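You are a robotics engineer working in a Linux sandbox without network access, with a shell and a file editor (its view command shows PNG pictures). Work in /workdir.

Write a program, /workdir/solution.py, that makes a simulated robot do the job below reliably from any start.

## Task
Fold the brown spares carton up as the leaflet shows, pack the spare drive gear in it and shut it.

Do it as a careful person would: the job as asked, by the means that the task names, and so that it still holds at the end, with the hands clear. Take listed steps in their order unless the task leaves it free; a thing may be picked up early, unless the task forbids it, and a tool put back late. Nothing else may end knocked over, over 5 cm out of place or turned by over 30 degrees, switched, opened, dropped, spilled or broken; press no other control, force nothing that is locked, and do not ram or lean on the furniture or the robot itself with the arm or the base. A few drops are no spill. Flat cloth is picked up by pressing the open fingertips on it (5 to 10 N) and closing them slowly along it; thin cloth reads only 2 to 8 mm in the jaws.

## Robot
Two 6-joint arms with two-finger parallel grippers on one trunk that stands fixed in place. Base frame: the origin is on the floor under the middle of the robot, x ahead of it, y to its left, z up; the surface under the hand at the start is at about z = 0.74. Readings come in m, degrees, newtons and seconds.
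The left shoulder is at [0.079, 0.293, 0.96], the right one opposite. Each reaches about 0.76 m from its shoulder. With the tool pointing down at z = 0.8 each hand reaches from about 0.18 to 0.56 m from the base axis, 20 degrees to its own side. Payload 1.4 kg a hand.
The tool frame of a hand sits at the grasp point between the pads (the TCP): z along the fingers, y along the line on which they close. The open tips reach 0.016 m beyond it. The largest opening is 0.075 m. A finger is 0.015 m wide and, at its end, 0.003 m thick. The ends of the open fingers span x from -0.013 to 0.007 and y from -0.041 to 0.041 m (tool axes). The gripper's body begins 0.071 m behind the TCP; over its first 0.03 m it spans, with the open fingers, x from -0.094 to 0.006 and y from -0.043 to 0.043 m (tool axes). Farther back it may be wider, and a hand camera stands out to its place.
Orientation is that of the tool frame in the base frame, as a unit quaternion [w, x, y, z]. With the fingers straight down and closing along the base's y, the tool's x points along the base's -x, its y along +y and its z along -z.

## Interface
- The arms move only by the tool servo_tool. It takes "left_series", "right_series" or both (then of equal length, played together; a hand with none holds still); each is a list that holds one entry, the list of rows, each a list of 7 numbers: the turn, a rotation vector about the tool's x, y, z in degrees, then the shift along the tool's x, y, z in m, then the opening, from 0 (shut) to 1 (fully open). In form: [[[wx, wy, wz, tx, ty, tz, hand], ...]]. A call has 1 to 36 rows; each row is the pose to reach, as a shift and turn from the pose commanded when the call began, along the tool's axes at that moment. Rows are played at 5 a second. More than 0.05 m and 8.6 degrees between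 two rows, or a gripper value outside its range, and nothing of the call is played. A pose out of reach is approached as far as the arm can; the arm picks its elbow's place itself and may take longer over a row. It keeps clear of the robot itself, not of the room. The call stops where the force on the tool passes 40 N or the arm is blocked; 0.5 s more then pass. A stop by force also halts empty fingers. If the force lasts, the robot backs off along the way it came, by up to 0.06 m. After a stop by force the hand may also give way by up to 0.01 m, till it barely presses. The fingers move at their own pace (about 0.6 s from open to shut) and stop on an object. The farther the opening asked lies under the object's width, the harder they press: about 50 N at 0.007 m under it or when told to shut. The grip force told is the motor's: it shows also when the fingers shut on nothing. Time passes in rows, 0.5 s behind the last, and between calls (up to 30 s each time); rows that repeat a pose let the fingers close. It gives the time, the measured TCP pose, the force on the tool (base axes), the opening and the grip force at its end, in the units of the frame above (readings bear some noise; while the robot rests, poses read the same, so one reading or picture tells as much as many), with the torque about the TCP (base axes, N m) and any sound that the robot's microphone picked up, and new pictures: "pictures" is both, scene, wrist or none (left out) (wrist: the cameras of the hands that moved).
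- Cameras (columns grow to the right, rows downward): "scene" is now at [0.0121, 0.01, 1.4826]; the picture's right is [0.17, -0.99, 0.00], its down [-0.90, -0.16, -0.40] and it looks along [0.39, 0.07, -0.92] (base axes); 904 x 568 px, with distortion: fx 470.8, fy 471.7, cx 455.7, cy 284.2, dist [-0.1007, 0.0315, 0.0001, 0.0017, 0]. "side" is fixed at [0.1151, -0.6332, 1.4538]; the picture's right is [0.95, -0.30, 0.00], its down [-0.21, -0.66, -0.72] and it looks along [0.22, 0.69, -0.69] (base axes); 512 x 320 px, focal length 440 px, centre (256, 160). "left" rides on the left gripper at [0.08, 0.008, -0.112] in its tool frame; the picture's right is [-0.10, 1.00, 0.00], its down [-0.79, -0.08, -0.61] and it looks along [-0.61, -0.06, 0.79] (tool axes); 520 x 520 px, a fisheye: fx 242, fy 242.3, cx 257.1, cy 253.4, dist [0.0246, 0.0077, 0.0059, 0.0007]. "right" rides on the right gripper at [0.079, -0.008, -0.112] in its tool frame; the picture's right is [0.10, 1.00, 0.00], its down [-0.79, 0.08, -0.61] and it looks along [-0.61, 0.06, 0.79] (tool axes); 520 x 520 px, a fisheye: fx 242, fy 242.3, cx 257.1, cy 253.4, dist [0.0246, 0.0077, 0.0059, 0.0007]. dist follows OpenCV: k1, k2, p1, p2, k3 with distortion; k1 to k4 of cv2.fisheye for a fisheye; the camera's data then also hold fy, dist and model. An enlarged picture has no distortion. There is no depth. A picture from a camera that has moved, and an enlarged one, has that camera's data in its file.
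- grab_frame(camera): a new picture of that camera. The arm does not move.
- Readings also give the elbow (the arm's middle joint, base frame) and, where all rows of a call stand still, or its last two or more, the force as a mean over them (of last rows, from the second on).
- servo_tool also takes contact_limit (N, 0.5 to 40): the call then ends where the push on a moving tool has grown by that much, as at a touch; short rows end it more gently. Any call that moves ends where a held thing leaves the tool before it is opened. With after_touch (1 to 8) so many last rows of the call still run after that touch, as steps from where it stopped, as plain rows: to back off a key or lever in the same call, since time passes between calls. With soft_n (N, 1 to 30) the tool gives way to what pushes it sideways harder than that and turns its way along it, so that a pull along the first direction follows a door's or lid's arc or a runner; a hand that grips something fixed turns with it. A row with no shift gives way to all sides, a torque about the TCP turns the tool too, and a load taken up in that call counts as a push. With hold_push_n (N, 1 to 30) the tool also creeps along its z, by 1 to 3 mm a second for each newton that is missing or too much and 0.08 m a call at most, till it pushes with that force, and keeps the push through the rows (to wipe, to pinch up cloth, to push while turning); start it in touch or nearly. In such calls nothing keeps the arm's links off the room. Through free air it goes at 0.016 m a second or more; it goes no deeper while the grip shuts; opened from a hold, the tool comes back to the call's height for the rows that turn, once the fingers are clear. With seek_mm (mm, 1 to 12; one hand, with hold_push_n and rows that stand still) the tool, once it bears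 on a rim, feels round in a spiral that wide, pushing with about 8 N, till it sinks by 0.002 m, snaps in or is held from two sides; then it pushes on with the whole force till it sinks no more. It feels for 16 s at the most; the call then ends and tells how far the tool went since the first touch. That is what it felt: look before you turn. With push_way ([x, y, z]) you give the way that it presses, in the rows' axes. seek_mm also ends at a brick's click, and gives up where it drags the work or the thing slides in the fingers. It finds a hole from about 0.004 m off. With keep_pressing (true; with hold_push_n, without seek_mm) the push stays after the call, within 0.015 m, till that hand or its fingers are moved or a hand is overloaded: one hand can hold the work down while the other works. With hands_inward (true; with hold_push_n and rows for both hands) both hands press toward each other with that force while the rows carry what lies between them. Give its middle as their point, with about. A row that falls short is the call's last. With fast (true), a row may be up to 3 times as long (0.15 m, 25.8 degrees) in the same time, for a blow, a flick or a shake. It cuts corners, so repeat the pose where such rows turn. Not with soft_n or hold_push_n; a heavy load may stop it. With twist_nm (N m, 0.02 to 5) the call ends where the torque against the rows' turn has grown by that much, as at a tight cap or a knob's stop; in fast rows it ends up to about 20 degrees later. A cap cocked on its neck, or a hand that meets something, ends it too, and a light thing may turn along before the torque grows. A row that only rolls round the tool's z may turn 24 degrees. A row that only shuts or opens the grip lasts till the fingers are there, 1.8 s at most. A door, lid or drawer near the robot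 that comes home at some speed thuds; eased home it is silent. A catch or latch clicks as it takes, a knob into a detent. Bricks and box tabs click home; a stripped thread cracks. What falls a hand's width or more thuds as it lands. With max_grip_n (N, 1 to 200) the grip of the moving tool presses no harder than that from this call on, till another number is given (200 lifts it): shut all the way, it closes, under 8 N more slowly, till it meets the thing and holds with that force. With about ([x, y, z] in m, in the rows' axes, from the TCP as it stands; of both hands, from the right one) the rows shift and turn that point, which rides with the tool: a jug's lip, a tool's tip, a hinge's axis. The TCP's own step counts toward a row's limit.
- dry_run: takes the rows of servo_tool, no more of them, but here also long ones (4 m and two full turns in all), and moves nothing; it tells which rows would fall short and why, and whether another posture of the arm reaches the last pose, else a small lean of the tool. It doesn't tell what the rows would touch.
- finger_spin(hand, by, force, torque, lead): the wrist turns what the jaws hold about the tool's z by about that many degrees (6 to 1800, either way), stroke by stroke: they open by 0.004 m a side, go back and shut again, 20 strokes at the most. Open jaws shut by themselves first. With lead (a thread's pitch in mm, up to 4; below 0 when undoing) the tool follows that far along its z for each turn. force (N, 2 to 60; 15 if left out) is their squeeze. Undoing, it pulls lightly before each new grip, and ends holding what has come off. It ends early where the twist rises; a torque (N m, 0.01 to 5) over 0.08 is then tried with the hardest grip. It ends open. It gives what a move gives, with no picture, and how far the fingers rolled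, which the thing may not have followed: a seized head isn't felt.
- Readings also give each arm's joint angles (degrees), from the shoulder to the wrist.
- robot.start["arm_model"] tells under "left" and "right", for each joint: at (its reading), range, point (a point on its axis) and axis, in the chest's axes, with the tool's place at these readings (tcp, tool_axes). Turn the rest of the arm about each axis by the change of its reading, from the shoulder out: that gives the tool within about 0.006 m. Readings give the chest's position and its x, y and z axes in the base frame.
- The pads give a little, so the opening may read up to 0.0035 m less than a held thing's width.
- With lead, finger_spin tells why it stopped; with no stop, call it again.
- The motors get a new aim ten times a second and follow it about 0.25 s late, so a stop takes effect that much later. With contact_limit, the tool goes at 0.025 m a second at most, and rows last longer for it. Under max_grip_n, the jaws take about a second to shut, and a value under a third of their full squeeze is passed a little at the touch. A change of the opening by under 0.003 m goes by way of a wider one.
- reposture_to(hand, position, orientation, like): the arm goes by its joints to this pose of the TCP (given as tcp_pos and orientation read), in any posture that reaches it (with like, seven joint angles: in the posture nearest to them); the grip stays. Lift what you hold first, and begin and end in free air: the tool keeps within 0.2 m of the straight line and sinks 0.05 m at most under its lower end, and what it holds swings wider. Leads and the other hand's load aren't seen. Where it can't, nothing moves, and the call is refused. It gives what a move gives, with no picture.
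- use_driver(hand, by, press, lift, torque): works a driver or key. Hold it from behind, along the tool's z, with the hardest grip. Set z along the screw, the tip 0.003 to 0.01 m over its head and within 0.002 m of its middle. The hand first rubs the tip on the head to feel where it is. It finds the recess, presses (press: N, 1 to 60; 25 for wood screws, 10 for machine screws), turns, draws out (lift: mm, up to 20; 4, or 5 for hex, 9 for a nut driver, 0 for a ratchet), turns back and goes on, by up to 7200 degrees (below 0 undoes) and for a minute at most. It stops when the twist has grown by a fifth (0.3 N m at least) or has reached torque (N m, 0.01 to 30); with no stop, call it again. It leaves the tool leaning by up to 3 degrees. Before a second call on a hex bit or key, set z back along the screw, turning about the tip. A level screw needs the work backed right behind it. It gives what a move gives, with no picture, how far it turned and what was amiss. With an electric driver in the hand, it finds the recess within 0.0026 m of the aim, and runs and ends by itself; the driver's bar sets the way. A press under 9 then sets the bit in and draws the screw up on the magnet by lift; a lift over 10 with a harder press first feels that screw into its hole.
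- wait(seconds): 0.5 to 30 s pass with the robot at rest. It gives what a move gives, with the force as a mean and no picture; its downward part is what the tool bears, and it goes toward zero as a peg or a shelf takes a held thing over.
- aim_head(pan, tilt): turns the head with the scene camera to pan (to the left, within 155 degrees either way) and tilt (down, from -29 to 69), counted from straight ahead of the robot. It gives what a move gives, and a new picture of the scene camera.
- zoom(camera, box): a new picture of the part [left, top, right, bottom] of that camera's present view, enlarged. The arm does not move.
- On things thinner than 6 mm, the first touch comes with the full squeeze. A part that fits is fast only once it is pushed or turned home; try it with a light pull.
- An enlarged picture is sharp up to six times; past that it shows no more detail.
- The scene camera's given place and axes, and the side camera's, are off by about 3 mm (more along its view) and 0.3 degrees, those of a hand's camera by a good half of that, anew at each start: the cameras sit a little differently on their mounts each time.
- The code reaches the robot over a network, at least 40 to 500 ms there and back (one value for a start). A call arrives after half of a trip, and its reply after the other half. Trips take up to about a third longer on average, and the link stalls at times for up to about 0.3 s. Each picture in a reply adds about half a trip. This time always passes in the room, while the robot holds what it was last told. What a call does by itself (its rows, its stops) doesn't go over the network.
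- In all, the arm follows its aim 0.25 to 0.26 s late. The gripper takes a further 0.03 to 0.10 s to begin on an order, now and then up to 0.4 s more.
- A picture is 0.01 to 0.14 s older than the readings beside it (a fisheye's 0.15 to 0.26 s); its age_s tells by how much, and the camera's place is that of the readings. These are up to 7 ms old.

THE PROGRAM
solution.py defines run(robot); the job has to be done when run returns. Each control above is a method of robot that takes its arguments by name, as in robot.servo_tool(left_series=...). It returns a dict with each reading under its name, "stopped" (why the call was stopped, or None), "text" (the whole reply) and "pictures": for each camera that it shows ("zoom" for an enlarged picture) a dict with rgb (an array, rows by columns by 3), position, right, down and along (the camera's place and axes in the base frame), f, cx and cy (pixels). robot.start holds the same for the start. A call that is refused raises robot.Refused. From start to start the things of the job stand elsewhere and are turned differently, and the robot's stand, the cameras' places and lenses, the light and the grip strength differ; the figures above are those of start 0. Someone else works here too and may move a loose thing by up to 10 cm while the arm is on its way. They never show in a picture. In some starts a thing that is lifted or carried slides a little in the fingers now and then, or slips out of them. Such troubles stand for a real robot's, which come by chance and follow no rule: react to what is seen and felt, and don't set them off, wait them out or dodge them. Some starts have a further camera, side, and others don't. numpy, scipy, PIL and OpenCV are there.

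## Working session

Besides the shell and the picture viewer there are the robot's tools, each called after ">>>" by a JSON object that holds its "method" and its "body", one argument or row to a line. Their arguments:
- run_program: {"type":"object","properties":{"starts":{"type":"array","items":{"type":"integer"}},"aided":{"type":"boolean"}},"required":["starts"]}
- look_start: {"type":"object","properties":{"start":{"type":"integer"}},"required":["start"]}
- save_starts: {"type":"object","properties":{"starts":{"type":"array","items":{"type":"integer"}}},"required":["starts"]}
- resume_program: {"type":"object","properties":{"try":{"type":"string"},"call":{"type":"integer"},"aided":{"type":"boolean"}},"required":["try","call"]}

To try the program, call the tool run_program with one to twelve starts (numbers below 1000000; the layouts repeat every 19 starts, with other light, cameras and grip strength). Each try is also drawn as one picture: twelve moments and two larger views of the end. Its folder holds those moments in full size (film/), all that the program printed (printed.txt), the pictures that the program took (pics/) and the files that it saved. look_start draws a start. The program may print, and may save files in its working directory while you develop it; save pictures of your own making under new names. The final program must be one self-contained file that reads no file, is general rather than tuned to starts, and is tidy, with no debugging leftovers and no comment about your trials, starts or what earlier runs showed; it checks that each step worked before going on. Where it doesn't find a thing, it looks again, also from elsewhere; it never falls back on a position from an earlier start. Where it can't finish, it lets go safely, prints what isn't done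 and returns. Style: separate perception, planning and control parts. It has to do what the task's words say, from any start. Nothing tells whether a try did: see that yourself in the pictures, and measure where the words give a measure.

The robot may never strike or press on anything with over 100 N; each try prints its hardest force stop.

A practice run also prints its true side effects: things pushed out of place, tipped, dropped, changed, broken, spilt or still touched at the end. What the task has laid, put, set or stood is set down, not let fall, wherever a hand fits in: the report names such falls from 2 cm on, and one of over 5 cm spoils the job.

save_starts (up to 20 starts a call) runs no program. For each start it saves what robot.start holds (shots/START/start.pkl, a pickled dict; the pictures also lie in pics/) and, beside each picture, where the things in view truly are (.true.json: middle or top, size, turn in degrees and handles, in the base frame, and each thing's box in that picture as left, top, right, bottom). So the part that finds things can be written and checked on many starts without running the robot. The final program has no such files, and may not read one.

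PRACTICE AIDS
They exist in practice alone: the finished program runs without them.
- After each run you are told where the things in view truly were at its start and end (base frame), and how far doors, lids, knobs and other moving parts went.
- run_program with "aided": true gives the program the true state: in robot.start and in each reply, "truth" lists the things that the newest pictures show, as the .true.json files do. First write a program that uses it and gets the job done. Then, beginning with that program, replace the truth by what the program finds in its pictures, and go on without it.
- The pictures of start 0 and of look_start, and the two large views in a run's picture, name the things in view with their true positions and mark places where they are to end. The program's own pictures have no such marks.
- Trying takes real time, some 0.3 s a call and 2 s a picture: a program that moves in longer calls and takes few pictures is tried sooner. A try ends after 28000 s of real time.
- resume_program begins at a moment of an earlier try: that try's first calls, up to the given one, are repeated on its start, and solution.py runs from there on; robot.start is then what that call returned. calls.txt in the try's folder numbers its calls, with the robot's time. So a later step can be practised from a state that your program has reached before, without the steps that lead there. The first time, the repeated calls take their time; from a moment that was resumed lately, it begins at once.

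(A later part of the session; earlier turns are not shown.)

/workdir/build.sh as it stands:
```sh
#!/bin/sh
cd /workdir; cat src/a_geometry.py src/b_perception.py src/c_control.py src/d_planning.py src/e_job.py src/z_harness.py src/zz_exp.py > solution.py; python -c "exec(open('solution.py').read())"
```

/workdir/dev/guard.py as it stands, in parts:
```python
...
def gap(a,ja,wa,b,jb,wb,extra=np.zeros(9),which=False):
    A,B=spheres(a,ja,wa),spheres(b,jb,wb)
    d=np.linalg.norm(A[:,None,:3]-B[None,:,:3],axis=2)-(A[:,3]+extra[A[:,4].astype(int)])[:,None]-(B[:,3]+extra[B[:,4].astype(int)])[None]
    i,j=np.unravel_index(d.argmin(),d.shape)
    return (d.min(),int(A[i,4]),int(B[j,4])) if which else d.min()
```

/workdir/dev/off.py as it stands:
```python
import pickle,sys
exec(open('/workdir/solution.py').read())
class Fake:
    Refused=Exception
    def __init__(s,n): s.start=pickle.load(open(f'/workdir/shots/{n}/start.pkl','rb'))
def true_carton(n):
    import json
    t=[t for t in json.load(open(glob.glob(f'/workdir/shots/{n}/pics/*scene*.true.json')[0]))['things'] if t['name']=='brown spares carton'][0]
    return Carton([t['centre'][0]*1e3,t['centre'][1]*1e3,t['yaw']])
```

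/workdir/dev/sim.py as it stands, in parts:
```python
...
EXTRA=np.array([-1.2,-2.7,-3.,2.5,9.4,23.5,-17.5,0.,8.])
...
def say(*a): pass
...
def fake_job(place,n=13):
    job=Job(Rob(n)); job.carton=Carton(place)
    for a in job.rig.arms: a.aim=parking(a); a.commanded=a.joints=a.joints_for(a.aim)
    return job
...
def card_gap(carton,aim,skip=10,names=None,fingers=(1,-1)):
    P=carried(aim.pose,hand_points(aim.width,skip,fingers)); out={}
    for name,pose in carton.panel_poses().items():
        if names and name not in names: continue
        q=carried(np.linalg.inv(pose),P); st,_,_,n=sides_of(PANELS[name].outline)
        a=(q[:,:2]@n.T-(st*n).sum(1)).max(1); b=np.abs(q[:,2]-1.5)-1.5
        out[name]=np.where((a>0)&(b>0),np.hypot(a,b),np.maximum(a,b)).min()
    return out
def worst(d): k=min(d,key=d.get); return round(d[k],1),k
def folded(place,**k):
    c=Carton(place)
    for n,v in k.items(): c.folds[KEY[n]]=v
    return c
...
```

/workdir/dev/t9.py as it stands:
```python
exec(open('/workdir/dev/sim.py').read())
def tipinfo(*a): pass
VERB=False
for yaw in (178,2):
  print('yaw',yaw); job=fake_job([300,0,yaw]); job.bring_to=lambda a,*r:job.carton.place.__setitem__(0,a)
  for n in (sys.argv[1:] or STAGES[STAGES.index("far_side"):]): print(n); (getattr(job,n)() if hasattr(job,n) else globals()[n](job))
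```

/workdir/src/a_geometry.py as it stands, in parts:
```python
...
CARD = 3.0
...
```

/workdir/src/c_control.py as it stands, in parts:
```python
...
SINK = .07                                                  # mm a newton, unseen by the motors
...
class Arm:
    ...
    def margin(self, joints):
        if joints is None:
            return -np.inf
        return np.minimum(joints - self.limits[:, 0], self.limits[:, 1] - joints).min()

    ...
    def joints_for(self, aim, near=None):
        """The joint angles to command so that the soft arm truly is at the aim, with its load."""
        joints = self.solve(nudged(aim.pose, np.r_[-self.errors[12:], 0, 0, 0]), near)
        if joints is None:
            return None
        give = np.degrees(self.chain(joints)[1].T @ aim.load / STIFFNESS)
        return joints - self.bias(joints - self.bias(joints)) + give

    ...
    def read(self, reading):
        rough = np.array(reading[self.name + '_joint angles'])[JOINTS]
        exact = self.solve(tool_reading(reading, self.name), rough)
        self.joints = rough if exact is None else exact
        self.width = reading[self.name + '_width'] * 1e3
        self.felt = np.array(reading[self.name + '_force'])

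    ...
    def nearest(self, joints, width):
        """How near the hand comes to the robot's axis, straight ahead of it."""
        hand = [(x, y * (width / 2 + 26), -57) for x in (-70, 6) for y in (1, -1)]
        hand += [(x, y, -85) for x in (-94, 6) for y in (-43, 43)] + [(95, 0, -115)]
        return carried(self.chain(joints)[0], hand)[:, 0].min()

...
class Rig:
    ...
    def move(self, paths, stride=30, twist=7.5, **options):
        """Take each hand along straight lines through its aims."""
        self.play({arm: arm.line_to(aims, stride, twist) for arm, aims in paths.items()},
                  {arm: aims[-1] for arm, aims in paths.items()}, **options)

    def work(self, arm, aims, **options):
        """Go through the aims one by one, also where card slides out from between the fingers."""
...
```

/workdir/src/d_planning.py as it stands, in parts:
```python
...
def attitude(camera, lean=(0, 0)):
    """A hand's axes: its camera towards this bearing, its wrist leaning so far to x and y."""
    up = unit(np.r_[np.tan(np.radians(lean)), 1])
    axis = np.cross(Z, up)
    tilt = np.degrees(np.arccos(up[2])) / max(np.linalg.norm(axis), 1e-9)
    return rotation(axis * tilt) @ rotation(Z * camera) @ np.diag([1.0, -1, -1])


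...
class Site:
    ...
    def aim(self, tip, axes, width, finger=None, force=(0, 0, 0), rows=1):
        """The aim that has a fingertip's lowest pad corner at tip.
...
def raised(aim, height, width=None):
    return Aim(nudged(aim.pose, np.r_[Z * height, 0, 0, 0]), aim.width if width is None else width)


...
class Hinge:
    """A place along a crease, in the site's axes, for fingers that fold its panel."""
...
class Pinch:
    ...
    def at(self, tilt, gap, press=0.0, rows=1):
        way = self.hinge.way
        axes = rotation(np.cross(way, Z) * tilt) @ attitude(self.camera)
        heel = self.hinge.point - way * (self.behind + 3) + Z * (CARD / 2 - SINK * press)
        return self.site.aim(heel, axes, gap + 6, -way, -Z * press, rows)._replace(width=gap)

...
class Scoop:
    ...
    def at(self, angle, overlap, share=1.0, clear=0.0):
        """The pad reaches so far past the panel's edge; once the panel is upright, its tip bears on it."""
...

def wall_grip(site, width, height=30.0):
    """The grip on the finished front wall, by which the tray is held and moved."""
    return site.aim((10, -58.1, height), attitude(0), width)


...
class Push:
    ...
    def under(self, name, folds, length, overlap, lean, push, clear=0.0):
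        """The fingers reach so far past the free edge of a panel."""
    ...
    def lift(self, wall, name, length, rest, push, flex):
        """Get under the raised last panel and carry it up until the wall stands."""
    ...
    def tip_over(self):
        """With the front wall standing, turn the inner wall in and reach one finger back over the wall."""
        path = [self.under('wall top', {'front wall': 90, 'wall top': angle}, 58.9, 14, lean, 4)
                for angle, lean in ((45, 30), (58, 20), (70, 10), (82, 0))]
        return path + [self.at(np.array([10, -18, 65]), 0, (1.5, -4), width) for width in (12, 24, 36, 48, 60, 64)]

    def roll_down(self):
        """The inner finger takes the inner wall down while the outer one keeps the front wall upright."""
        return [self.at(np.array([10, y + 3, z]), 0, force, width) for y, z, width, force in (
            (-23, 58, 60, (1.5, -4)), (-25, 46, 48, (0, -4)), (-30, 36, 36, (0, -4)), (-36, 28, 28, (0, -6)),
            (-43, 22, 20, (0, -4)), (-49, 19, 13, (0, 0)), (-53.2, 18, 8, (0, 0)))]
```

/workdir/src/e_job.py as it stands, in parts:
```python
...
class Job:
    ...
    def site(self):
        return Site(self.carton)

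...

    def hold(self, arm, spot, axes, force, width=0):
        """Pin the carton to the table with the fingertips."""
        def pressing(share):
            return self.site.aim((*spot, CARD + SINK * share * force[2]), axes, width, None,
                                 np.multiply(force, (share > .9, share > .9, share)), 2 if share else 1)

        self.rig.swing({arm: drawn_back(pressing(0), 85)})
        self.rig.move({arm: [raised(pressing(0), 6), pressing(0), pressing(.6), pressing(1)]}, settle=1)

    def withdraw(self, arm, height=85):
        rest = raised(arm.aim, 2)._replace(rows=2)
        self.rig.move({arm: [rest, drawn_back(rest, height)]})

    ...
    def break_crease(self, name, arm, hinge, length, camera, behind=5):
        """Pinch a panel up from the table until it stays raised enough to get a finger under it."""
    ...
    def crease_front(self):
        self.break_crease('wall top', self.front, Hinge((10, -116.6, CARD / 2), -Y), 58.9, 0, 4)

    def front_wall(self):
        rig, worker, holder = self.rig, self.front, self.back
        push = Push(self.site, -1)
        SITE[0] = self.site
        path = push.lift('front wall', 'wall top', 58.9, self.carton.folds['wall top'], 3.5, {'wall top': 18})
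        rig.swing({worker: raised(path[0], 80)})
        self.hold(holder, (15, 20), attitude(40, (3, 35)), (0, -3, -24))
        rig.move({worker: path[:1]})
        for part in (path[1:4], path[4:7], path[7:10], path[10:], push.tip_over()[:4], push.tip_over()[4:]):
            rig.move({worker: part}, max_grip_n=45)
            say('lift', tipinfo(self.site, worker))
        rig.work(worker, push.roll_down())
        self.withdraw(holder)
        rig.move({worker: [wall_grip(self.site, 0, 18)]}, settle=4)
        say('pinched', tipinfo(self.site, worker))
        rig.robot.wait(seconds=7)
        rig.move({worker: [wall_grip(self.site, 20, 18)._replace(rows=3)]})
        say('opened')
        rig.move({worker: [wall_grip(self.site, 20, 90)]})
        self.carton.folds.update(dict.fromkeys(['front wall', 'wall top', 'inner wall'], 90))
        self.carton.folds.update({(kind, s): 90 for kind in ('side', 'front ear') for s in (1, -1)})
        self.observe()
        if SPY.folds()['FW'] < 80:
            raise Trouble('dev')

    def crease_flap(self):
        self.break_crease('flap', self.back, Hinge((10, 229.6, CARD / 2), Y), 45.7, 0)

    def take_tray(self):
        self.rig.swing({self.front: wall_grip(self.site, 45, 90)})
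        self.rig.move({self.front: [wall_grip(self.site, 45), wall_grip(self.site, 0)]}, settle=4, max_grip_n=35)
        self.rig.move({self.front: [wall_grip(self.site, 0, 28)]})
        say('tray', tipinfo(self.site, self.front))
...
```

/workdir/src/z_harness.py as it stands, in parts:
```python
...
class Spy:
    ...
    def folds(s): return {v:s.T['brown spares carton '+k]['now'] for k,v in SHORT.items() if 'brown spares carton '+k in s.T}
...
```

>>> {"method": "resume_program", "body": {
  "try": "040_start8",
  "call": 157,
  "aided": true
}}

```text
start 8: the program ran to its end; ended at 613 s after 73 calls; force stops 1, the hardest at 42 N; side effects: spares carton is still touched; spares carton front is still touched; spares carton inner is still touched; picture: runs/042_start8/film.png
truly, at the start (base frame, m): brown spares carton middle [0.36, -0.005, 0.741], turned -156.0 degrees; spare drive gear middle [0.487, 0.202, 0.759], turned -17.0 degrees; brown spares carton inside top [0.361, -0.007, 0.743], turned -156.0 degrees; brown spares carton right back ear middle [0.3, -0.127, 0.741], turned to 0.0 degrees (shut 90.0, open 0.0); brown spares carton back wall middle [0.396, -0.087, 0.741], turned to -0.0 degrees (shut 90.0, open 0.0); brown spares carton right side middle [0.265, -0.047, 0.741], turned to -0.0 degrees (shut 90.0, open 0.0); brown spares carton right lid wing middle [0.346, -0.203, 0.741], turned to 0.0 degrees (shut 90.0, open 0.0); brown spares carton lid middle [0.43, -0.164, 0.741], turned to -0.0 degrees (shut 90.0, open 0.0); brown spares carton right front ear middle [0.23, 0.034, 0.741], turned to -0.0 degrees (shut 90.0, open 0.0); brown spares carton front wall middle [0.324, 0.077, 0.741], turned to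 -0.0 degrees (shut 90.0, open 0.0); brown spares carton left back ear middle [0.491, -0.044, 0.741], turned to 0.0 degrees (shut 90.0, open 0.0); brown spares carton left side middle [0.456, 0.037, 0.741], turned to -0.0 degrees (shut 90.0, open 0.0); brown spares carton wall top middle [0.312, 0.105, 0.741], turned to -0.0 degrees (shut 90.0, open 0.0); brown spares carton left lid wing middle [0.515, -0.13, 0.741], turned to 0.0 degrees (shut 90.0, open 0.0); brown spares carton lid flap middle [0.461, -0.236, 0.741], turned to -0.0 degrees (shut 90.0, open 0.0); brown spares carton inner wall middle [0.3, 0.133, 0.741], turned to -0.0 degrees (shut 90.0, open 0.0)
truly, at the end (base frame, m): brown spares carton middle [0.317, -0.038, 0.741], turned 173.0 degrees; spare drive gear middle [0.487, 0.202, 0.759], turned -17.0 degrees; brown spares carton inside top [0.317, -0.04, 0.743], turned 173.0 degrees; brown spares carton wall top middle [0.324, 0.023, 0.8], turned to 14.4 degrees (shut 90.0, open 0.0); brown spares carton inner wall middle [0.322, -0.001, 0.789], turned to 107.3 degrees (shut 90.0, open 0.0); brown spares carton front wall middle [0.324, 0.023, 0.769], turned to 89.7 degrees (shut 90.0, open 0.0); brown spares carton right front ear middle [0.274, 0.026, 0.772], turned to 89.9 degrees (shut 90.0, open 0.0); brown spares carton right back ear middle [0.26, -0.093, 0.772], turned to 84.4 degrees (shut 90.0, open 0.0); brown spares carton back wall middle [0.307, -0.127, 0.742], turned to 0.1 degrees (shut 90.0, open 0.0); brown spares carton left back ear middle [0.361, -0.105, 0.773], turned to 84.1 degrees (shut 90.0, open 0.0); brown spares carton left front ear middle [0.375, 0.014, 0.773], turned to 89.8 degrees (shut 90.0, open 0.0); brown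 spares carton right side middle [0.238, -0.029, 0.769], turned to 83.2 degrees (shut 90.0, open 0.0); brown spares carton left side middle [0.397, -0.047, 0.769], turned to 82.1 degrees (shut 90.0, open 0.0); brown spares carton lid middle [0.298, -0.21, 0.742], turned to -0.1 degrees (shut 90.0, open 0.0); brown spares carton right lid wing middle [0.206, -0.202, 0.742], turned to 0.1 degrees (shut 90.0, open 0.0); brown spares carton left lid wing middle [0.389, -0.223, 0.742], turned to 0.1 degrees (shut 90.0, open 0.0)
truly, parts that move: brown spares carton right back ear turns from 90 (shut) to 0 (open) degrees: 0 at the start, -18.8 to 145.7 on the way, 84.4 at the end; brown spares carton back wall turns from 90 (shut) to 0 (open) degrees: -0 at the start, -1.1 to 1.4 on the way, 0.1 at the end; brown spares carton right side turns from 90 (shut) to 0 (open) degrees: -0 at the start, -0 to 143.1 on the way, 83.2 at the end; brown spares carton right lid wing turns from 90 (shut) to 0 (open) degrees: 0 at the start, 0 to 0.1 on the way, 0.1 at the end; brown spares carton lid turns from 90 (shut) to 0 (open) degrees: -0 at the start, -0.2 to 2 on the way, -0.1 at the end; brown spares carton right front ear turns from 90 (shut) to 0 (open) degrees: -0 at the start, -18.8 to 146 on the way, 89.9 at the end; brown spares carton front wall turns from 90 (shut) to 0 (open) degrees: -0 at the start, -3.2 to 90.6 on the way, 89.7 at the end; brown spares carton left back ear turns from 90 (shut) to 0 (open) degrees: 0 at the start, -13.5 to 145.3 on the way, 84.1 at the end
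52275924464 | @=(332, -15, 742, 177, 0)
[192] tilted 57.2 | LFE=102 LS=77 WT=4 @=(332, -15, 741, 177, 0)
[195] seen [322.2 -28.9 174.2] {'wall top': 14} | LFE=86 LS=75 @=(328, -22, 742, 175, 0)
   touch left 0.1 3.5
[200] shut 61.6 61.12393895721048 | @=(328, -17, 742, 175, 0)
[201] tilted 51.1 | LFE=100 LS=74 WT=3 IW=13 @=(328, -20, 742, 175, 0)
[204] seen [318.4 -37.3 172.9] {'wall top': 14} | LFE=86 @=(324, -30, 742, 173, 0)
   touch left -0.3 7.4
[210] shut 60.5 61.0822733342929 | WT=4 @=(324, -26, 742, 174, 0)
[211] tilted 51.1 | LFE=94 RBE=84 IW=37 @=(324, -32, 742, 174, 0)
[214] seen [314.8 -46.1 172.7] {'wall top': 19} | LFE=86 LS=75 WT=3 IW=18 @=(320, -39, 742, 173, 0)
  cpu 2.0
[215] CHECKPOINT after crease_front call 215 | LFE=86 RFE=85 LBE=84 RBE=84 LS=75 RS=84 WT=3 IW=18 @=(320, -39, 742, 173, 0)
[220] lift tip [   4.9 -140.3   52.4] off [-0.2  4.9  3.9] F [ 2.  -0.8 -3.3] w 0.0 | FW=22 WT=12 IW=28 @=(319, -36, 741, 173, 0)
[221] lift tip [   4.5 -114.    79.6] off [-0.6  2.9  2.1] F [-3.2 -1.6 -3.5] w 0.0 | FW=43 IW=30
[222] lift tip [ 14.1 -77.5  93.3] off [-0.9  1.9  1. ] F [ 0.4 -1.2 -0.3] w 0.0 | RFE=86 FW=66
[223] lift tip [ 13.6 -36.9  90. ] off [-1.4  2.5 -0.1] F [ 3.4 -3.4  2. ] w 0.0 | LFE=93 RFE=91 FW=90 IW=32
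[224] lift tip [ 12.5 -22.5  68.5] off [-2.4 -4.   4.2] F [ 0.9 -7.1 10.6] w 0.0 | LFE=90 RFE=89 LS=77 FW=89 WT=6 IW=80
[225] lift tip [ 13.  -18.2  63.9] off [-1.6  1.  -0.8] F [-3.   0.8  3.6] w 63.7 | LFE=92 RFE=91 LS=78 RS=83 FW=91 WT=14 IW=77
[226]   work tip [ 13.9 -81.7  61.4] off [-1.3  2.8  3.6] F [ 1.4 -5.  11.7] w 59.4 | WT=15 IW=78
[227]   work tip [  4.2 -72.5  55.5] off [-1.   2.2 10. ] F [ 2.5 -6.7 20.5] w 47.9 | LFE=90 RFE=90 LS=79 FW=89 WT=13 IW=86
[228]   work tip [  6.  -69.5  48. ] off [ 0.9  0.  12.2] F [-2.8 -3.2 26.5] w 39.2 | LFE=91 RFE=91 LS=80 FW=90 WT=6 IW=101
[229]   work tip [  7.3 -32.8  42.1] off [ 2.  -1.3 14.3] F [-5.1 -0.8 34.6] w 33.1 | LS=81 WT=8 IW=106
  NOTE 230 stopped in row 2 (left hand): the force on the tool passed its limit at 42 N (the readings are from after the stop); the commanded pose is now the measured one ['stopped in row 2 (left hand): the force on the tool passed its limit at 42 N (the readings are from after the stop); the commanded pose is now the measured one']
[230] FAILED Trouble('a move was cut short') ['run:1460', 'front_wall:1312', 'work:686', 'move:679', 'play:1446', 'play:671'] | LFE=91 RFE=91 LBE=84 RBE=84 LS=82 RS=83 FW=91 WT=13 IW=107 @=(317, -38, 741, 173, 0)
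```

```bash
cd /workdir; head -30 runs/042_start8/printed.txt | cut -c1-200
```

```text
resumed /workdir/state/460.0_0.268_-0.437.pkl [ 0.   0.  -0.2  0.1  0.2 -0.1 -0.1]
   touch left -0.2 8.8
[163] shut 61.9 62.9 | LFE=86 RFE=86 LBE=86 RBE=86 LS=84 RS=85 WT=1 @=(345, 11, 742, 181, 0)
[164] tilted 51.8 | LFE=97 LS=83 WT=2 IW=2 @=(345, 10, 741, 181, 0)
[167] seen [334.   -5.7 177.3] {'wall top': 4} | LFE=86 LBE=85 LS=81 WT=3 @=(339, 2, 742, 178, 0)
   touch left 0.2 10.6
[173] shut 64.10000000000001 62.72639301144175 | @=(339, 6, 742, 178, 0)
[174] tilted 54.699999999999996 | LFE=90 RBE=85 LS=80 FW=-1 WT=0 IW=5 @=(338, -1, 742, 178, 0)
[177] seen [329.8 -15.8 176.5] {'wall top': 7} | LFE=86 WT=3 @=(335, -9, 742, 177, 0)
   touch left -0.0 5.6
[182] shut 62.6 62.43650083720491 | FW=0 IW=6 @=(336, -5, 742, 177, 0)
[183] tilted 52.900000000000006 | LFE=92 RFE=85 LBE=84 LS=78 RS=84 FW=-1 WT=1 IW=11 @=(335, -11, 742, 177, 0)
[186] seen [326.6 -25.3 176.1] {'wall top': 12} | LFE=86 LS=79 FW=0 WT=3 @=(332, -18, 742, 177, 0)
   touch left 0.0 4.0
[191] shut 66.19999999999999 61.62352275924464 | @=(332, -15, 742, 177, 0)
[192] tilted 57.2 | LFE=102 LS=77 WT=4 @=(332, -15, 741, 177, 0)
[195] seen [322.2 -28.9 174.2] {'wall top': 14} | LFE=86 LS=75 @=(328, -22, 742, 175, 0)
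   touch left 0.1 3.5
[200] shut 61.6 61.12393895721048 | @=(328, -17, 742, 175, 0)
[201] tilted 51.1 | LFE=100 LS=74 WT=3 IW=13 @=(328, -20, 742, 175, 0)
[204] seen [318.4 -37.3 172.9] {'wall top': 14} | LFE=86 @=(324, -30, 742, 173, 0)
   touch left -0.3 7.4
[210] shut 60.5 61.0822733342929 | WT=4 @=(324, -26, 742, 174, 0)
[211] tilted 51.1 | LFE=94 RBE=84 IW=37 @=(324, -32, 742, 174, 0)
[214] seen [314.8 -46.1 172.7] {'wall top': 19} | LFE=86 LS=75 WT=3 IW=18 @=(320, -39, 742, 173, 0)
  cpu 2.0
[215] CHECKPOINT after crease_front call 215 | LFE=86 RFE=85 LBE=84 RBE=84 LS=75 RS=84 WT=3 IW=18 @=(320, -39, 742, 173, 0)
[220] lift tip [   4.9 -140.3   52.4] off [-0.2  4.9  3.9] F [ 2.  -0.8 -3.3] w 0.0 | FW=22 WT=12 IW=28 @=(319, -36, 741, 173, 0)
[221] lift tip [   4.5 -114.    79.6] off [-0.6  2.9  2.1] F [-3.2 -1.6 -3.5] w 0.0 | FW=43 IW=30
[222] lift tip [ 14.1 -77.5  93.3] off [-0.9  1.9  1. ] F [ 0.4 -1.2 -0.3] w 0.0 | RFE=86 FW=66
```

```bash
cd /workdir && grep -a -o -H "^.*[LR]S=1[4-7][0-9].*$" runs/0*/printed.txt | cut -c6-230 | head -40
```

```text
026_start13/printed.txt:[37 92s] 175 left tip [-55.  -33.5  14.6] off [-12.2   1.6   7.5] F [-1.  -2.5 21.7] w 40.1 | [316. -14. 741.] -178.0 t0 LFE=-16 LBE=-16 LS=142
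026_start13/printed.txt:[39 98s] 175 left tip [-50.2 -34.7  16.7] off [-7.8  0.5 10. ] F [-1.4 -2.3 24. ] w 39.9 | [316. -14. 741.] -178.0 t0 LFE=-20 LBE=-20 LS=145
026_start13/printed.txt:[40 109s] waited | [316. -14. 741.] -178.0 t0 LFE=-68 LBE=-68 LS=158
026_start13/printed.txt:[42 115s] 175 left tip [-39.2 -36.9  12.9] off [ 2.2 -1.6  7.1] F [ 1.9 -3.8 18.2] w 39.7 | [316. -14. 741.] -178.0 t0 LFE=-75 LBE=-75 LS=160
026_start13/printed.txt:[43 146s] waited | [317. -13. 741.] -178.0 t0 LFE=-78 LBE=-77 LS=161
035_start13/printed.txt:[85] bent 150.0 tip [-48.3 -30.5  23.2] off [-0.9 -0.3  1.8] F [-0.9 -1.5  9.2] w 40.1 | LFE=-12 LBE=-12 LS=141
035_start13/printed.txt:[86] bent 155.0 tip [-47.8 -30.2  22. ] off [-2.  -0.1  3.3] F [-3.3  0.9 12.1] w 40.1 | LFE=-16 LBE=-16 LS=143
035_start13/printed.txt:[87] bent 160.0 tip [-47.7 -30.4  21.1] off [-3.2 -0.2  5.3] F [ 0.  -1.2 13.7] w 40.1 | LFE=-19 LBE=-19 LS=144
035_start13/printed.txt:[97] bent 152.66666666666666 tip [ 46.1 -30.9  24. ] off [ 0.1 -0.8  4.4] F [ 4.3 -1.8 13.8] w 39.7 | RFE=-12 RBE=-12 RS=141
035_start13/printed.txt:[98] bent 160.33333333333334 tip [ 45.4 -31.   22.2] off [ 1.6 -0.9  7. ] F [ 2.7 -0.9 20.9] w 39.5 | RFE=-18 RBE=-18 RS=143
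035_start13/printed.txt:[99] bent 168.0 tip [ 45.4 -31.1  20.1] off [ 3.1 -1.1  9.5] F [ 6.4 -6.5 26.9] w 39.3 | RFE=-23 RBE=-23 RS=145
039_start8/printed.txt:[51] bent tip [-51.4 -31.8  22.4] off [-5.   1.1  3.6] F [-1.7 -0.3 12.7] w 41.0 | LFE=-9 LBE=-9 LS=140 @=(286, 1, 741, 181, 0)
040_start8/printed.txt:[48] bent tip [-50.9 -32.   22.7] off [-4.5  1.   4. ] F [-2.1  0.2 13.6] w 41.0 | LFE=-9 LBE=-9 LS=140 @=(285, 2, 741, 181, 0)
040_start8/printed.txt:[97] bent tip [ 47.3 -33.4  23.2] off [ 1.5 -0.5  4.6] F [ 4.8 -1.1 15.1] w 40.0 | RFE=-9 RBE=-9 RS=140 @=(376, 10, 741, 180, 0)
```

View /workdir/pics/leaf.png

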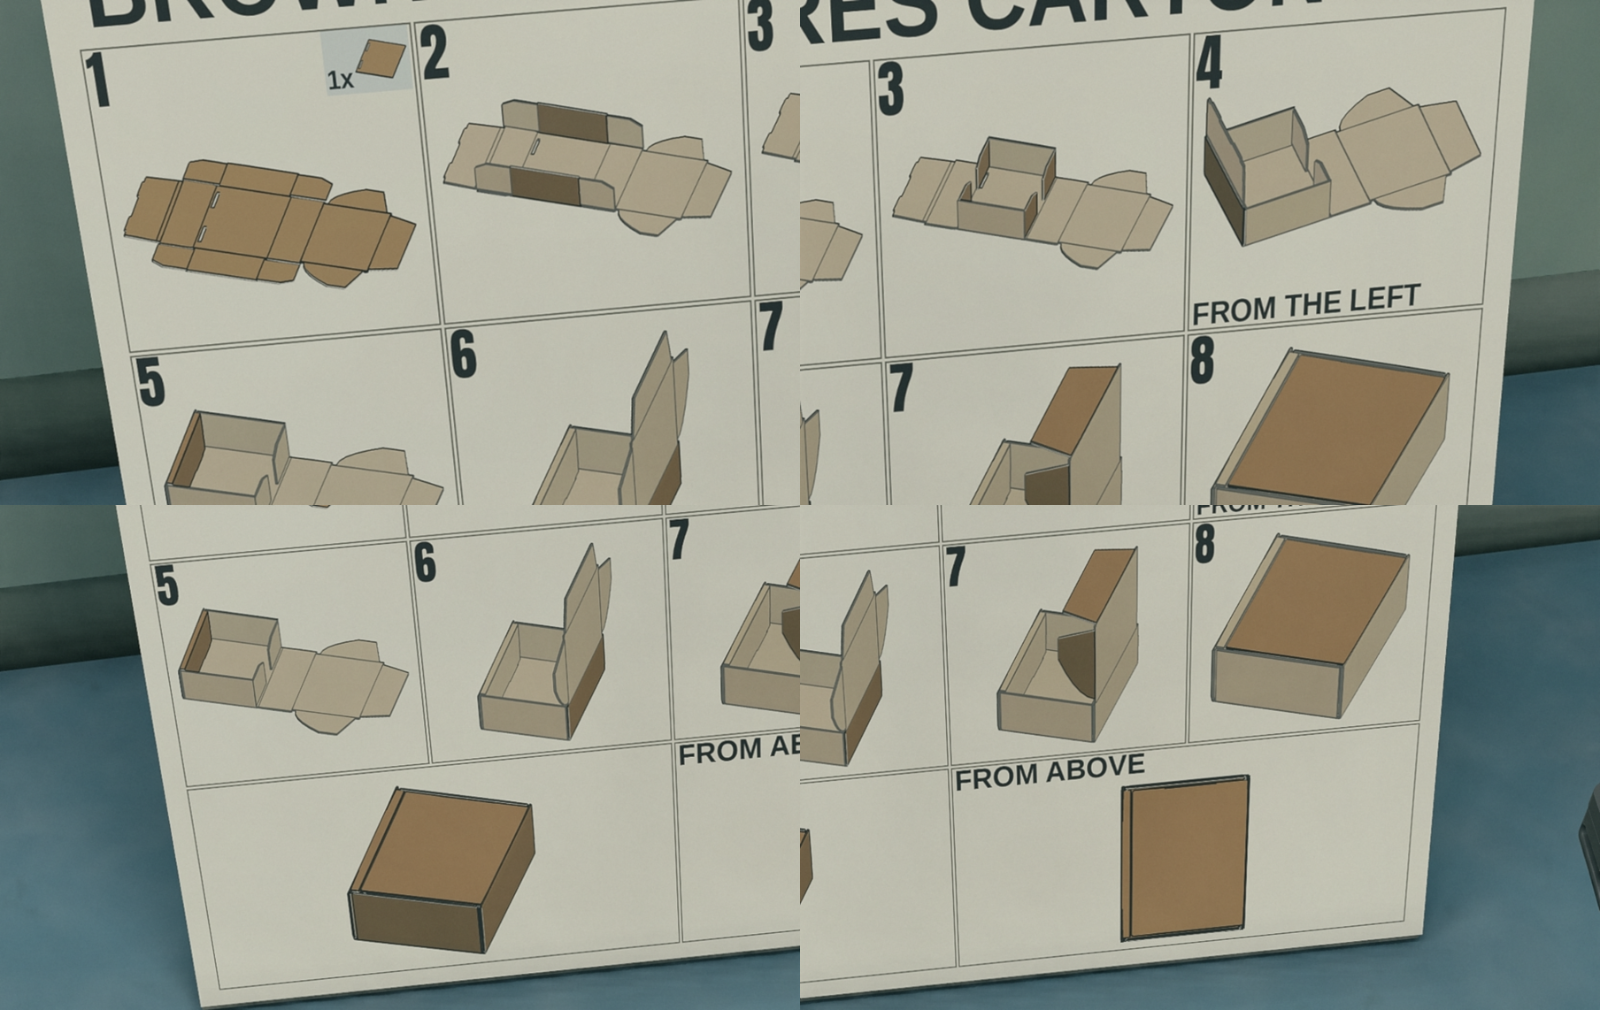

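```bash
cd /workdir && tail -22 runs/026_start13/printed.txt | cut -c1-190; grep -a -A7 "bent 160.0\|bent 168" runs/035_start13/printed.txt | cut -c1-190
```

```text
[26 69s] left tip [-141.1  -34.4   -0.7] off [-0.3  0.6  4.2] F [ 4.1 -2.7  7.6] w 39.7 | [317. -15. 741.] -179.0 t0 
[27 71s] left tip [-128.5  -32.3   -0.1] off [5.  2.7 0.6] F [-10.8   0.6   4.1] w 40.7 | [317. -15. 741.] -179.0 t0 
[28 72s] 30 left tip [-123.8  -33.    23.1] off [ 3.1  2.  -4. ] F [-9.2  0.  -3.2] w 40.7 | [316. -14. 741.] -178.0 t0 LS=24
[29 74s] back left tip [-142.5  -33.8    1.5] off [0.5 1.2 1.8] F [ 6.9 -4.3  1.7] w 40.1 | [316. -14. 741.] -178.0 t0 LS=6
[30 76s] 0 left tip [-128.2  -31.7    0.4] off [5.1 3.3 1.1] F [-9.4  1.5  2.1] w 40.5 | [316. -14. 741.] -178.0 t0 LS=5
[31 77s] 28 left tip [-122.3  -32.5   22.2] off [ 5.4  2.4 -3.3] F [-9.6  1.5 -2. ] w 40.5 | [316. -14. 741.] -178.0 t0 LS=28
[32 79s] 90 left tip [-82.7 -32.4  37.2] off [-2.4  2.5 -1.2] F [-4.3  2.4  0.5] w 40.3 | [316. -14. 741.] -178.0 t0 LS=82
[33 81s] 120 left tip [-59.8 -33.   33.5] off [ 1.4  1.8 -0.4] F [-5.6  2.3  1.8] w 40.3 | [316. -14. 741.] -178.0 t0 LS=117
[34 83s] rest left tip [-121.6  -34.9   31.7] off [-1.6  0.   1.9] F [ 5.3 -4.   0.6] w 40.1 | [316. -14. 741.] -178.0 t0 LS=58
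[35 86s] 150 left tip [-50.3 -33.9  23.2] off [-2.8  1.2  1.9] F [-2.7  0.3  9.6] w 40.1 | [316. -14. 741.] -178.0 t0 LFE=-6 LBE=-6 LS=138
[36 88s] rest left tip [-119.5  -34.4   30.7] off [0.6 0.6 0.9] F [ 4.9 -3.3  0.3] w 40.1 | [316. -14. 741.] -178.0 t0 LFE=-1 LBE=-1 LS=71
[37 92s] 175 left tip [-55.  -33.5  14.6] off [-12.2   1.6   7.5] F [-1.  -2.5 21.7] w 40.1 | [316. -14. 741.] -178.0 t0 LFE=-16 LBE=-16 LS=142
[38 94s] rest left tip [-120.1  -33.7   30.4] off [-0.   1.3  0.6] F [ 5.1 -3.3  1.1] w 40.1 | [316. -14. 741.] -178.0 t0 LFE=-4 LBE=-4 LS=78
[39 98s] 175 left tip [-50.2 -34.7  16.7] off [-7.8  0.5 10. ] F [-1.4 -2.3 24. ] w 39.9 | [316. -14. 741.] -178.0 t0 LFE=-20 LBE=-20 LS=145
[40 109s] waited | [316. -14. 741.] -178.0 t0 LFE=-68 LBE=-68 LS=158
[41 111s] rest left tip [-118.1  -34.4   31.6] off [1.9 0.6 1.9] F [ 4.5 -2.2  0.4] w 40.1 | [316. -14. 741.] -178.0 t0 LFE=-36 LBE=-36 LS=86
[42 115s] 175 left tip [-39.2 -36.9  12.9] off [ 2.2 -1.6  7.1] F [ 1.9 -3.8 18.2] w 39.7 | [316. -14. 741.] -178.0 t0 LFE=-75 LBE=-75 LS=160
[43 146s] waited | [317. -13. 741.] -178.0 t0 LFE=-78 LBE=-77 LS=161
[44 148s] rest left tip [-120.2  -33.9   32.1] off [-0.2  1.1  2.4] F [ 5.3 -2.6  0.2] w 40.1 | [317. -13. 741.] -178.0 t0 LFE=-44 LBE=-44 LS=84
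[45 169s] waited left tip [-120.2  -33.9   32.1] off [-0.2  1.1  2.4] F [ 5.3 -2.6  0.2] w 40.1 | [317. -13. 741.] -178.0 t0 LFE=-44 LBE=-44 LS=84
  cpu 0.3
[46 171s] CHECKPOINT after exp1 call 46 | [317. -13. 741.] -178.0 t0 LFE=-44 LBE=-44 LS=84
[87] bent 160.0 tip [-47.7 -30.4  21.1] off [-3.2 -0.2  5.3] F [ 0.  -1.2 13.7] w 40.1 | LFE=-19 LBE=-19 LS=144
[88] released | LFE=-5 LBE=-5 LS=82
[91] seen [355.2  -0.1 179.1] {('side', -1): 80} |
[96] bent tip [ 47.7 -30.5  26.9] off [-1.  -0.4  3.3] F [ 3.7 -0.4  6.6] w 39.7 | RFE=-4 RBE=-4 RS=137
[97] bent 152.66666666666666 tip [ 46.1 -30.9  24. ] off [ 0.1 -0.8  4.4] F [ 4.3 -1.8 13.8] w 39.7 | RFE=-12 RBE=-12 RS=141
[98] bent 160.33333333333334 tip [ 45.4 -31.   22.2] off [ 1.6 -0.9  7. ] F [ 2.7 -0.9 20.9] w 39.5 | RFE=-18 RBE=-18 RS=143
[99] bent 168.0 tip [ 45.4 -31.1  20.1] off [ 3.1 -1.1  9.5] F [ 6.4 -6.5 26.9] w 39.3 | RFE=-23 RBE=-23 RS=145
[100] released | RFE=-8 RBE=-8 RS=83
[103] seen [355.    1.4 179.2] {('side', 1): 82} | @=(367, 1, 741, 179, 0)
  cpu 0.6
[104] CHECKPOINT after press_sides call 104 | LFE=-5 RFE=-8 LBE=-5 RBE=-8 LS=82 RS=83 @=(367, 1, 741, 179, 0)
```

```bash
cd /workdir && cat > dev/t18.py <<'E'
exec(open('/workdir/dev/sim.py').read())
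job=fake_job([340,0,180]); site=job.site; W,H=job.front,job.back
c=folded([340,0,180],LS=88,RS=88,LFE=90,RFE=90,LBE=86,RBE=86,FW=90,WT=90,IW=90)
R=[]; Ws=[]
for wx in (-25,-10,10,30,50):
  for wl in (0,12,24,36):
    a=site.aim((wx,-58.1,20),attitude(0,(wl,0)),10); g=worst(card_gap(c,a,0,[('side',1),('side',-1),'floor']))[0]; j=W.joints_for(a)
    if g>5 and W.margin(j)>8 and W.nearest(j,10)>180: Ws.append((wx,wl,j))
for cam in (-60,-30,0,30,60,90,120,150):
  for lx in (-30,-15,0,15,30):
    for ly in (0,15,25,35):
      if np.hypot(lx,ly)>42: continue
      for x in (-60,-45,45,60):
          a=site.aim((x,-55,58),attitude(cam,(lx,ly)),0,None,(0,0,-28)); j=H.joints_for(a)
          if H.margin(j)<8 or H.nearest(j,0)<180: continue
          g=worst(card_gap(c,a,12))[0]
          if g<4: continue
          j0=H.joints_for(raised(a,25))
          for wx,wl,jw in Ws:
            if abs(wx-x)<45: continue
            ag=min(gap(W,jw,10,H,q,0,EXTRA,True) for q in (j,j0))
            R.append((round(ag[0]-.6*np.hypot(lx,ly)),round(ag[0]),ag[1:],'cam',cam,'lean',lx,ly,'x',x,'W',wx,wl,'g',float(g),round(H.margin(j))))
for r in sorted(R)[::-1][:14]: print(r)
print([r for r in sorted(R)[::-1] if r[-4]==0][:5])
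E
time python dev/t18.py
```

```text
Traceback (most recent call last):
  File "/workdir/dev/t18.py", line 21, in <module>
    ag=min(gap(W,jw,10,H,q,0,EXTRA,True) for q in (j,j0))
  File "/workdir/dev/t18.py", line 21, in <genexpr>
    ag=min(gap(W,jw,10,H,q,0,EXTRA,True) for q in (j,j0))
           ~~~^^^^^^^^^^^^^^^^^^^^^^^^^^
  File "<string>", line 22, in gap
  File "<string>", line 7, in spheres
  File "<string>", line 3, in link_poses
TypeError: unsupported operand type(s) for -: 'NoneType' and 'float'

real	0m3.980s
user	0m3.913s
sys	0m0.088s
```

```bash
cd /workdir && sed -i 's/          j0=H.joints_for(raised(a,25))/          j0=H.joints_for(raised(a,25))\n          if H.margin(j0)<5: continue/' dev/t18.py && time python dev/t18.py
```

```text
(32, 50, (0, 0), 'cam', 60, 'lean', -15, 25, 'x', -60, 'W', 10, 36, 'g', 10.0, 23)
(29, 52, (0, 0), 'cam', 30, 'lean', -15, 35, 'x', -60, 'W', 10, 36, 'g', 8.6, 38)
(28, 46, (5, 2), 'cam', 30, 'lean', -15, 25, 'x', -60, 'W', 10, 36, 'g', 8.6, 24)
(26, 49, (0, 0), 'cam', 60, 'lean', -15, 35, 'x', -60, 'W', 10, 36, 'g', 10.1, 38)
(19, 40, (1, 1), 'cam', 30, 'lean', 0, 35, 'x', -60, 'W', 10, 36, 'g', 11.8, 56)
(18, 36, (0, 0), 'cam', 60, 'lean', -15, 25, 'x', -45, 'W', 10, 36, 'g', 10.0, 28)
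(17, 35, (1, 1), 'cam', 90, 'lean', -15, 25, 'x', -60, 'W', 10, 36, 'g', 10.3, 27)
(17, 35, (0, 0), 'cam', 30, 'lean', -15, 25, 'x', -45, 'W', 10, 36, 'g', 8.0, 29)
(15, 38, (0, 0), 'cam', 30, 'lean', -15, 35, 'x', -45, 'W', 10, 36, 'g', 8.2, 42)
(14, 31, (0, 0), 'cam', 60, 'lean', -15, 25, 'x', -60, 'W', -10, 36, 'g', 10.0, 23)
(13, 30, (0, 0), 'cam', 30, 'lean', -15, 25, 'x', -60, 'W', -10, 36, 'g', 8.6, 24)
(13, 28, (5, 2), 'cam', 30, 'lean', 0, 25, 'x', -60, 'W', 10, 36, 'g', 11.8, 45)
(12, 35, (0, 0), 'cam', 60, 'lean', -15, 35, 'x', -45, 'W', 10, 36, 'g', 10.1, 42)
(11, 34, (0, 0), 'cam', 30, 'lean', -15, 35, 'x', -60, 'W', -10, 36, 'g', 8.6, 38)
[(-3, 19, (3, 0), 'cam', -60, 'lean', 15, 35, 'x', 45, 'W', -10, 0, 'g', 10.1, 11), (-5, 18, (7, 6), 'cam', -60, 'lean', 15, 35, 'x', 60, 'W', 10, 0, 'g', 10.1, 9), (-5, 18, (2, 0), 'cam', -60, 'lean', 15, 35, 'x', 60, 'W', -25, 0, 'g', 10.1, 9), (-6, 17, (2, 0), 'cam', -60, 'lean', 15, 35, 'x', 60, 'W', -10, 0, 'g', 10.1, 9), (-6, 17, (2, 0), 'cam', -60, 'lean', 15, 35, 'x', 45, 'W', -25, 0, 'g', 10.1, 11)]
real	0m11.721s
user	0m11.692s
sys	0m0.078s
```

```bash
cd /workdir && python - <<'E'
s=open('src/e_job.py').read()
s=s.replace("""self.break_crease('wall top', self.front, Hinge((10, -116.6, CARD / 2), -Y), 58.9, 0, 4)""","""self.break_crease('inner wall', self.front, Hinge((10, -123.4, CARD / 2), -Y), 52, 0, 1)""")
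s=s.replace("""push.lift('front wall', 'wall top', 58.9, self.carton.folds['wall top'], 3.5, {'wall top': 18})""","""push.lift('front wall', 'inner wall', 52, self.carton.folds['inner wall'], 3.5, {'inner wall': 12})""")
a=s.index("        rig.work(worker, push.roll_down())"); b=s.index("        self.carton.folds.update(dict.fromkeys(['front wall'")
s=s[:a]+"""        rig.work(worker, push.roll_down())
        rig.move({worker: [wall_grip(self.site, 0, 22)]}, settle=4)
        say('pinched', tipinfo(self.site, worker))
        self.withdraw(holder)
        rig.move({worker: [wall_grip(self.site, 0, 22)]}, max_grip_n=5)
        rig.move({worker: [wall_grip(self.site, 0, 18, 36)]}, settle=1)
        say('leaned', tipinfo(self.site, worker))
        self.hold(holder, (-55, -54.5), attitude(45, (-15, 27)), (0, 0, -26), height=58.1)
        say('pressed', tipinfo(self.site, holder))
        for _ in range(2):
            rig.robot.wait(seconds=3)
            say('waited', tipinfo(self.site, holder))
        rig.move({worker: [wall_grip(self.site, 0, 18, 36)]}, settle=4, max_grip_n=25)
        say('pinched', tipinfo(self.site, worker))
        rig.robot.wait(seconds=5)
        self.withdraw(holder, 50)
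        say('unpressed', tipinfo(self.site, worker))
        rig.move({worker: [wall_grip(self.site, 20, 18, 36)._replace(rows=3)]})
        say('opened')
        rig.move({worker: [wall_grip(self.site, 20, 90, 36)]})
"""+s[b:]
s=s.replace("def hold(self, arm, spot, axes, force, width=0):","def hold(self, arm, spot, axes, force, width=0, height=CARD):")
s=s.replace("(*spot, CARD + SINK * share * force[2])","(*spot, height + SINK * share * force[2])")
open('src/e_job.py','w').write(s)
s=open('src/d_planning.py').read()
s=s.replace("""        path = [self.under('wall top', {'front wall': 90, 'wall top': angle}, 58.9, 14, lean, 4)
                for angle, lean in ((45, 30), (58, 20), (70, 10), (82, 0))]
        return path + [self.at(np.array([10, -18, 65]), 0, (1.5, -4), width) for width in (12, 24, 36, 48, 60, 64)]""","""        path = [self.under('inner wall', {'front wall': 90, 'inner wall': angle}, 52, 14, lean, 4)
                for angle, lean in ((45, 30), (58, 20), (70, 10), (82, 0))]
        return path + [self.at(np.array([10, -21, 70]), 0, (1.5, -4), width) for width in (12, 24, 36, 48, 60, 64)]""")
s=s.replace("""def wall_grip(site, width, height=30.0):""","""def wall_grip(site, width, height=30.0, lean=0.0):""").replace("site.aim((10, -58.1, height), attitude(0), width)","site.aim((10, -58.1, height), attitude(0, (lean, 0)), width)")
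open('src/d_planning.py','w').write(s)
E
./build.sh; python dev/t9.py front_wall | awk '$6+0<7 || /yaw/ || $(NF-1)<10 || $(NF-5)<175'
```

```text
yaw 178
front_wall
!! front_wall:1317 rows 5 gap 14(5, 1) body 135 far 343 margin 38 l3
!! front_wall:1324 rows 1 gap 53(1, 1) body 135 far 295 margin 38 l3
!! front_wall:1329 rows 3 gap 48(0, 0) body 135 far 296 margin 38 l3
!! front_wall:1331 rows 3 gap 51(0, 0) body 135 far 290 margin 39 l3
!! park:1091 rows 14 gap 31(0, 0) body 163 far 472 margin 28 l4
yaw 2
front_wall
!! front_wall:1317 rows 5 gap 10(1, 6) body 135 far 343 margin 38 r3
!! front_wall:1324 rows 1 gap 53(1, 1) body 135 far 295 margin 38 r3
!! front_wall:1329 rows 3 gap 48(0, 0) body 135 far 296 margin 38 r3
!! front_wall:1331 rows 3 gap 48(8, 6) body 135 far 290 margin 39 r3
!! park:1091 rows 14 gap 31(0, 0) body 163 far 472 margin 28 l4
```

>>> {"method": "resume_program", "body": {
  "try": "040_start8",
  "call": 176,
  "aided": true
}}

```text
start 8: the program ran to its end; ended at 540 s after 21 calls; force stops 0; side effects: spares carton front is still touched; spares carton inner is still touched; picture: runs/043_start8/film.png
truly, at the start (base frame, m): brown spares carton middle [0.36, -0.005, 0.741], turned -156.0 degrees; spare drive gear middle [0.487, 0.202, 0.759], turned -17.0 degrees; brown spares carton inside top [0.361, -0.007, 0.743], turned -156.0 degrees; brown spares carton right back ear middle [0.3, -0.127, 0.741], turned to 0.0 degrees (shut 90.0, open 0.0); brown spares carton back wall middle [0.396, -0.087, 0.741], turned to -0.0 degrees (shut 90.0, open 0.0); brown spares carton right side middle [0.265, -0.047, 0.741], turned to -0.0 degrees (shut 90.0, open 0.0); brown spares carton right lid wing middle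 [0.346, -0.203, 0.741], turned to 0.0 degrees (shut 90.0, open 0.0); brown spares carton lid middle [0.43, -0.164, 0.741], turned to -0.0 degrees (shut 90.0, open 0.0); brown spares carton right front ear middle [0.23, 0.034, 0.741], turned to -0.0 degrees (shut 90.0, open 0.0); brown spares carton front wall middle [0.324, 0.077, 0.741], turned to -0.0 degrees (shut 90.0, open 0.0); brown spares carton left back ear middle [0.491, -0.044, 0.741], turned to 0.0 degrees (shut 90.0, open 0.0); brown spares carton left side middle [0.456, 0.037, 0.741], turned to -0.0 degrees (shut 90.0, open 0.0); brown spares carton wall top middle [0.312, 0.105, 0.741], turned to -0.0 degrees (shut 90.0, open 0.0); brown spares carton left lid wing middle [0.515, -0.13, 0.741], turned to 0.0 degrees (shut 90.0, open 0.0); brown spares carton lid flap middle [0.461, -0.236, 0.741], turned to -0.0 degrees (shut 90.0, open 0.0); brown spares carton inner wall middle [0.3, 0.133, 0.741], turned to -0.0 degrees (shut 90.0, open 0.0)
truly, at the end (base frame, m): brown spares carton middle [0.339, 0.007, 0.742], turned -180.0 degrees; spare drive gear middle [0.487, 0.202, 0.759], turned -17.0 degrees; brown spares carton inside top [0.339, 0.006, 0.743], turned -180.0 degrees; brown spares carton inner wall middle [0.339, 0.063, 0.773], turned to 120.0 degrees (shut 90.0, open 0.0); brown spares carton front wall middle [0.339, 0.069, 0.769], turned to 90.5 degrees (shut 90.0, open 0.0); brown spares carton wall top middle [0.339, 0.066, 0.798], turned to 59.3 degrees (shut 90.0, open 0.0); brown spares carton right front ear middle [0.291, 0.066, 0.77], turned to 90.0 degrees (shut 90.0, open 0.0); brown spares carton left front ear middle [0.387, 0.066, 0.77], turned to 90.0 degrees (shut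 90.0, open 0.0); brown spares carton right back ear middle [0.291, -0.053, 0.77], turned to 85.7 degrees (shut 90.0, open 0.0); brown spares carton right side middle [0.262, 0.007, 0.769], turned to 87.8 degrees (shut 90.0, open 0.0); brown spares carton left back ear middle [0.388, -0.053, 0.77], turned to 85.4 degrees (shut 90.0, open 0.0); brown spares carton left side middle [0.417, 0.008, 0.769], turned to 87.8 degrees (shut 90.0, open 0.0); brown spares carton back wall middle [0.339, -0.082, 0.742], turned to 0.1 degrees (shut 90.0, open 0.0); brown spares carton lid middle [0.34, -0.166, 0.742], turned to -0.1 degrees (shut 90.0, open 0.0); brown spares carton right lid wing middle [0.248, -0.169, 0.742], turned to 0.5 degrees (shut 90.0, open 0.0); brown spares carton left lid wing middle [0.432, -0.169, 0.742], turned to 0.1 degrees (shut 90.0, open 0.0)
truly, parts that move: brown spares carton right back ear turns from 90 (shut) to 0 (open) degrees: 0 at the start, 0 to 85.7 on the way, 85.7 at the end; brown spares carton back wall turns from 90 (shut) to 0 (open) degrees: -0 at the start, -0 to 0.2 on the way, 0.1 at the end; brown spares carton right side turns from 90 (shut) to 0 (open) degrees: -0 at the start, -0 to 87.8 on the way, 87.8 at the end; brown spares carton right lid wing turns from 90 (shut) to 0 (open) degrees: 0 at the start, 0 to 0.5 on the way, 0.5 at the end; brown spares carton lid turns from 90 (shut) to 0 (open) degrees: -0 at the start, -0.1 to -0 on the way, -0.1 at the end; brown spares carton right front ear turns from 90 (shut) to 0 (open) degrees: -0 at the start, -0 to 90.8 on the way, 90 at the end; brown spares carton front wall turns from 90 (shut) to 0 (open) degrees: -0 at the start, -0 to 90.6 on the way, 90.5 at the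 end; brown spares carton left back ear turns from 90 (shut) to 0 (open) degrees: 0 at the start, 0 to 85.4 on the way, 85.4 at the end
resumed /workdir/state/501.7_0.267_-0.436.pkl [ 0.   0.   0.1  0.1  0.2 -0.1 -0.1]
[181] lift tip [   6.1 -149.3   46.4] off [1.1 3.8 3.8] F [-1.9 -0.8 -2.7] w 0.0 | LFE=86 RFE=86 LBE=85 RBE=86 LS=84 RS=85 FW=16 WT=6 IW=28 @=(341, 8, 741, 181, 0)
[182] lift tip [   5.6 -121.5   77.1] off [0.5 3.7 3.4] F [-1.4 -1.9 -2. ] w 0.0 | FW=38 WT=8 IW=32
[183] lift tip [  5.9 -84.3  94.5] off [0.8 4.  2.1] F [-0.5 -2.  -1.6] w 0.0 | FW=62
[184] lift tip [  5. -45.  95.] off [-0.   2.4  1. ] F [ 2.4 -1.5  1.7] w 0.0 | LFE=89 RFE=89 LS=83 RS=84 FW=86 IW=31
[185] lift tip [ 13.  -23.7  70.3] off [-1.9  5.1  0.2] F [ 3.3 -2.7  3. ] w 0.0 | LFE=91 RFE=91 FW=90 WT=14 IW=68
[186] lift tip [ 13.5 -83.6  67.6] off [-1.7  6.2 -1.8] F [-1.7  2.   1.2] w 64.1 | LFE=89 RFE=89 FW=87 WT=11 IW=78
[187]   work tip [ 14.7 -80.3  60.6] off [-0.5  4.4  3.2] F [ 2.8 -3.8  9.5] w 60.1 | FW=85 IW=86
[188]   work tip [  4.5 -74.2  45.2] off [-0.7  0.7 -0.6] F [ 1.7 -2.   3.9] w 47.9 | LS=85 RS=85 FW=86 IW=108
[189]   work tip [ 14.6 -67.8  35.2] off [-0.4  0.3 -0.7] F [0.5 0.4 3.8] w 36.4 | LFE=90 RFE=90 FW=90 WT=10 IW=122
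[190]   work tip [  5.2 -35.   31.2] off [ 0.2 -1.   3.3] F [-0.3 -0.3 12. ] w 28.1 | LS=86 RS=86 WT=18 IW=125
[191]   work tip [  5.6 -41.5  27.4] off [ 0.5 -1.   5.4] F [-1.9 -1.6 14.3] w 21.2 | WT=31
[192]   work tip [  5.9 -47.5  25. ] off [ 0.8 -1.2  6.1] F [-0.3 -1.5 12.5] w 14.8 | LS=87 RS=87 WT=44 IW=124
[193]   work tip [  5.8 -52.9  23.4] off [ 0.7 -2.   5.5] F [ 1.  -3.5 14.2] w 9.0 | FW=91 WT=55 IW=123
[194] pinched tip [  5.4 -53.3  24. ] off [ 0.3 -1.2  2. ] F [-3.8  1.5  4.6] w 8.3 | LS=88 RS=88 FW=90 WT=58 IW=122 @=(341, 9, 741, 181, 0)
  NOTE 197 None ['left hand out of reach, approached as far as the arm can: row 2 (row 2: the arm would meet the other arm; short by 0.001 m and 4.0 degrees)']
[197] FAILED Trouble('a move was cut short') ['run:1472', 'front_wall:1317', 'move:679', 'play:1458', 'play:671'] | LFE=90 RFE=90 LBE=85 RBE=86 LS=88 RS=88 FW=90 WT=59 IW=120 @=(339, 7, 742, 180, 0)
```

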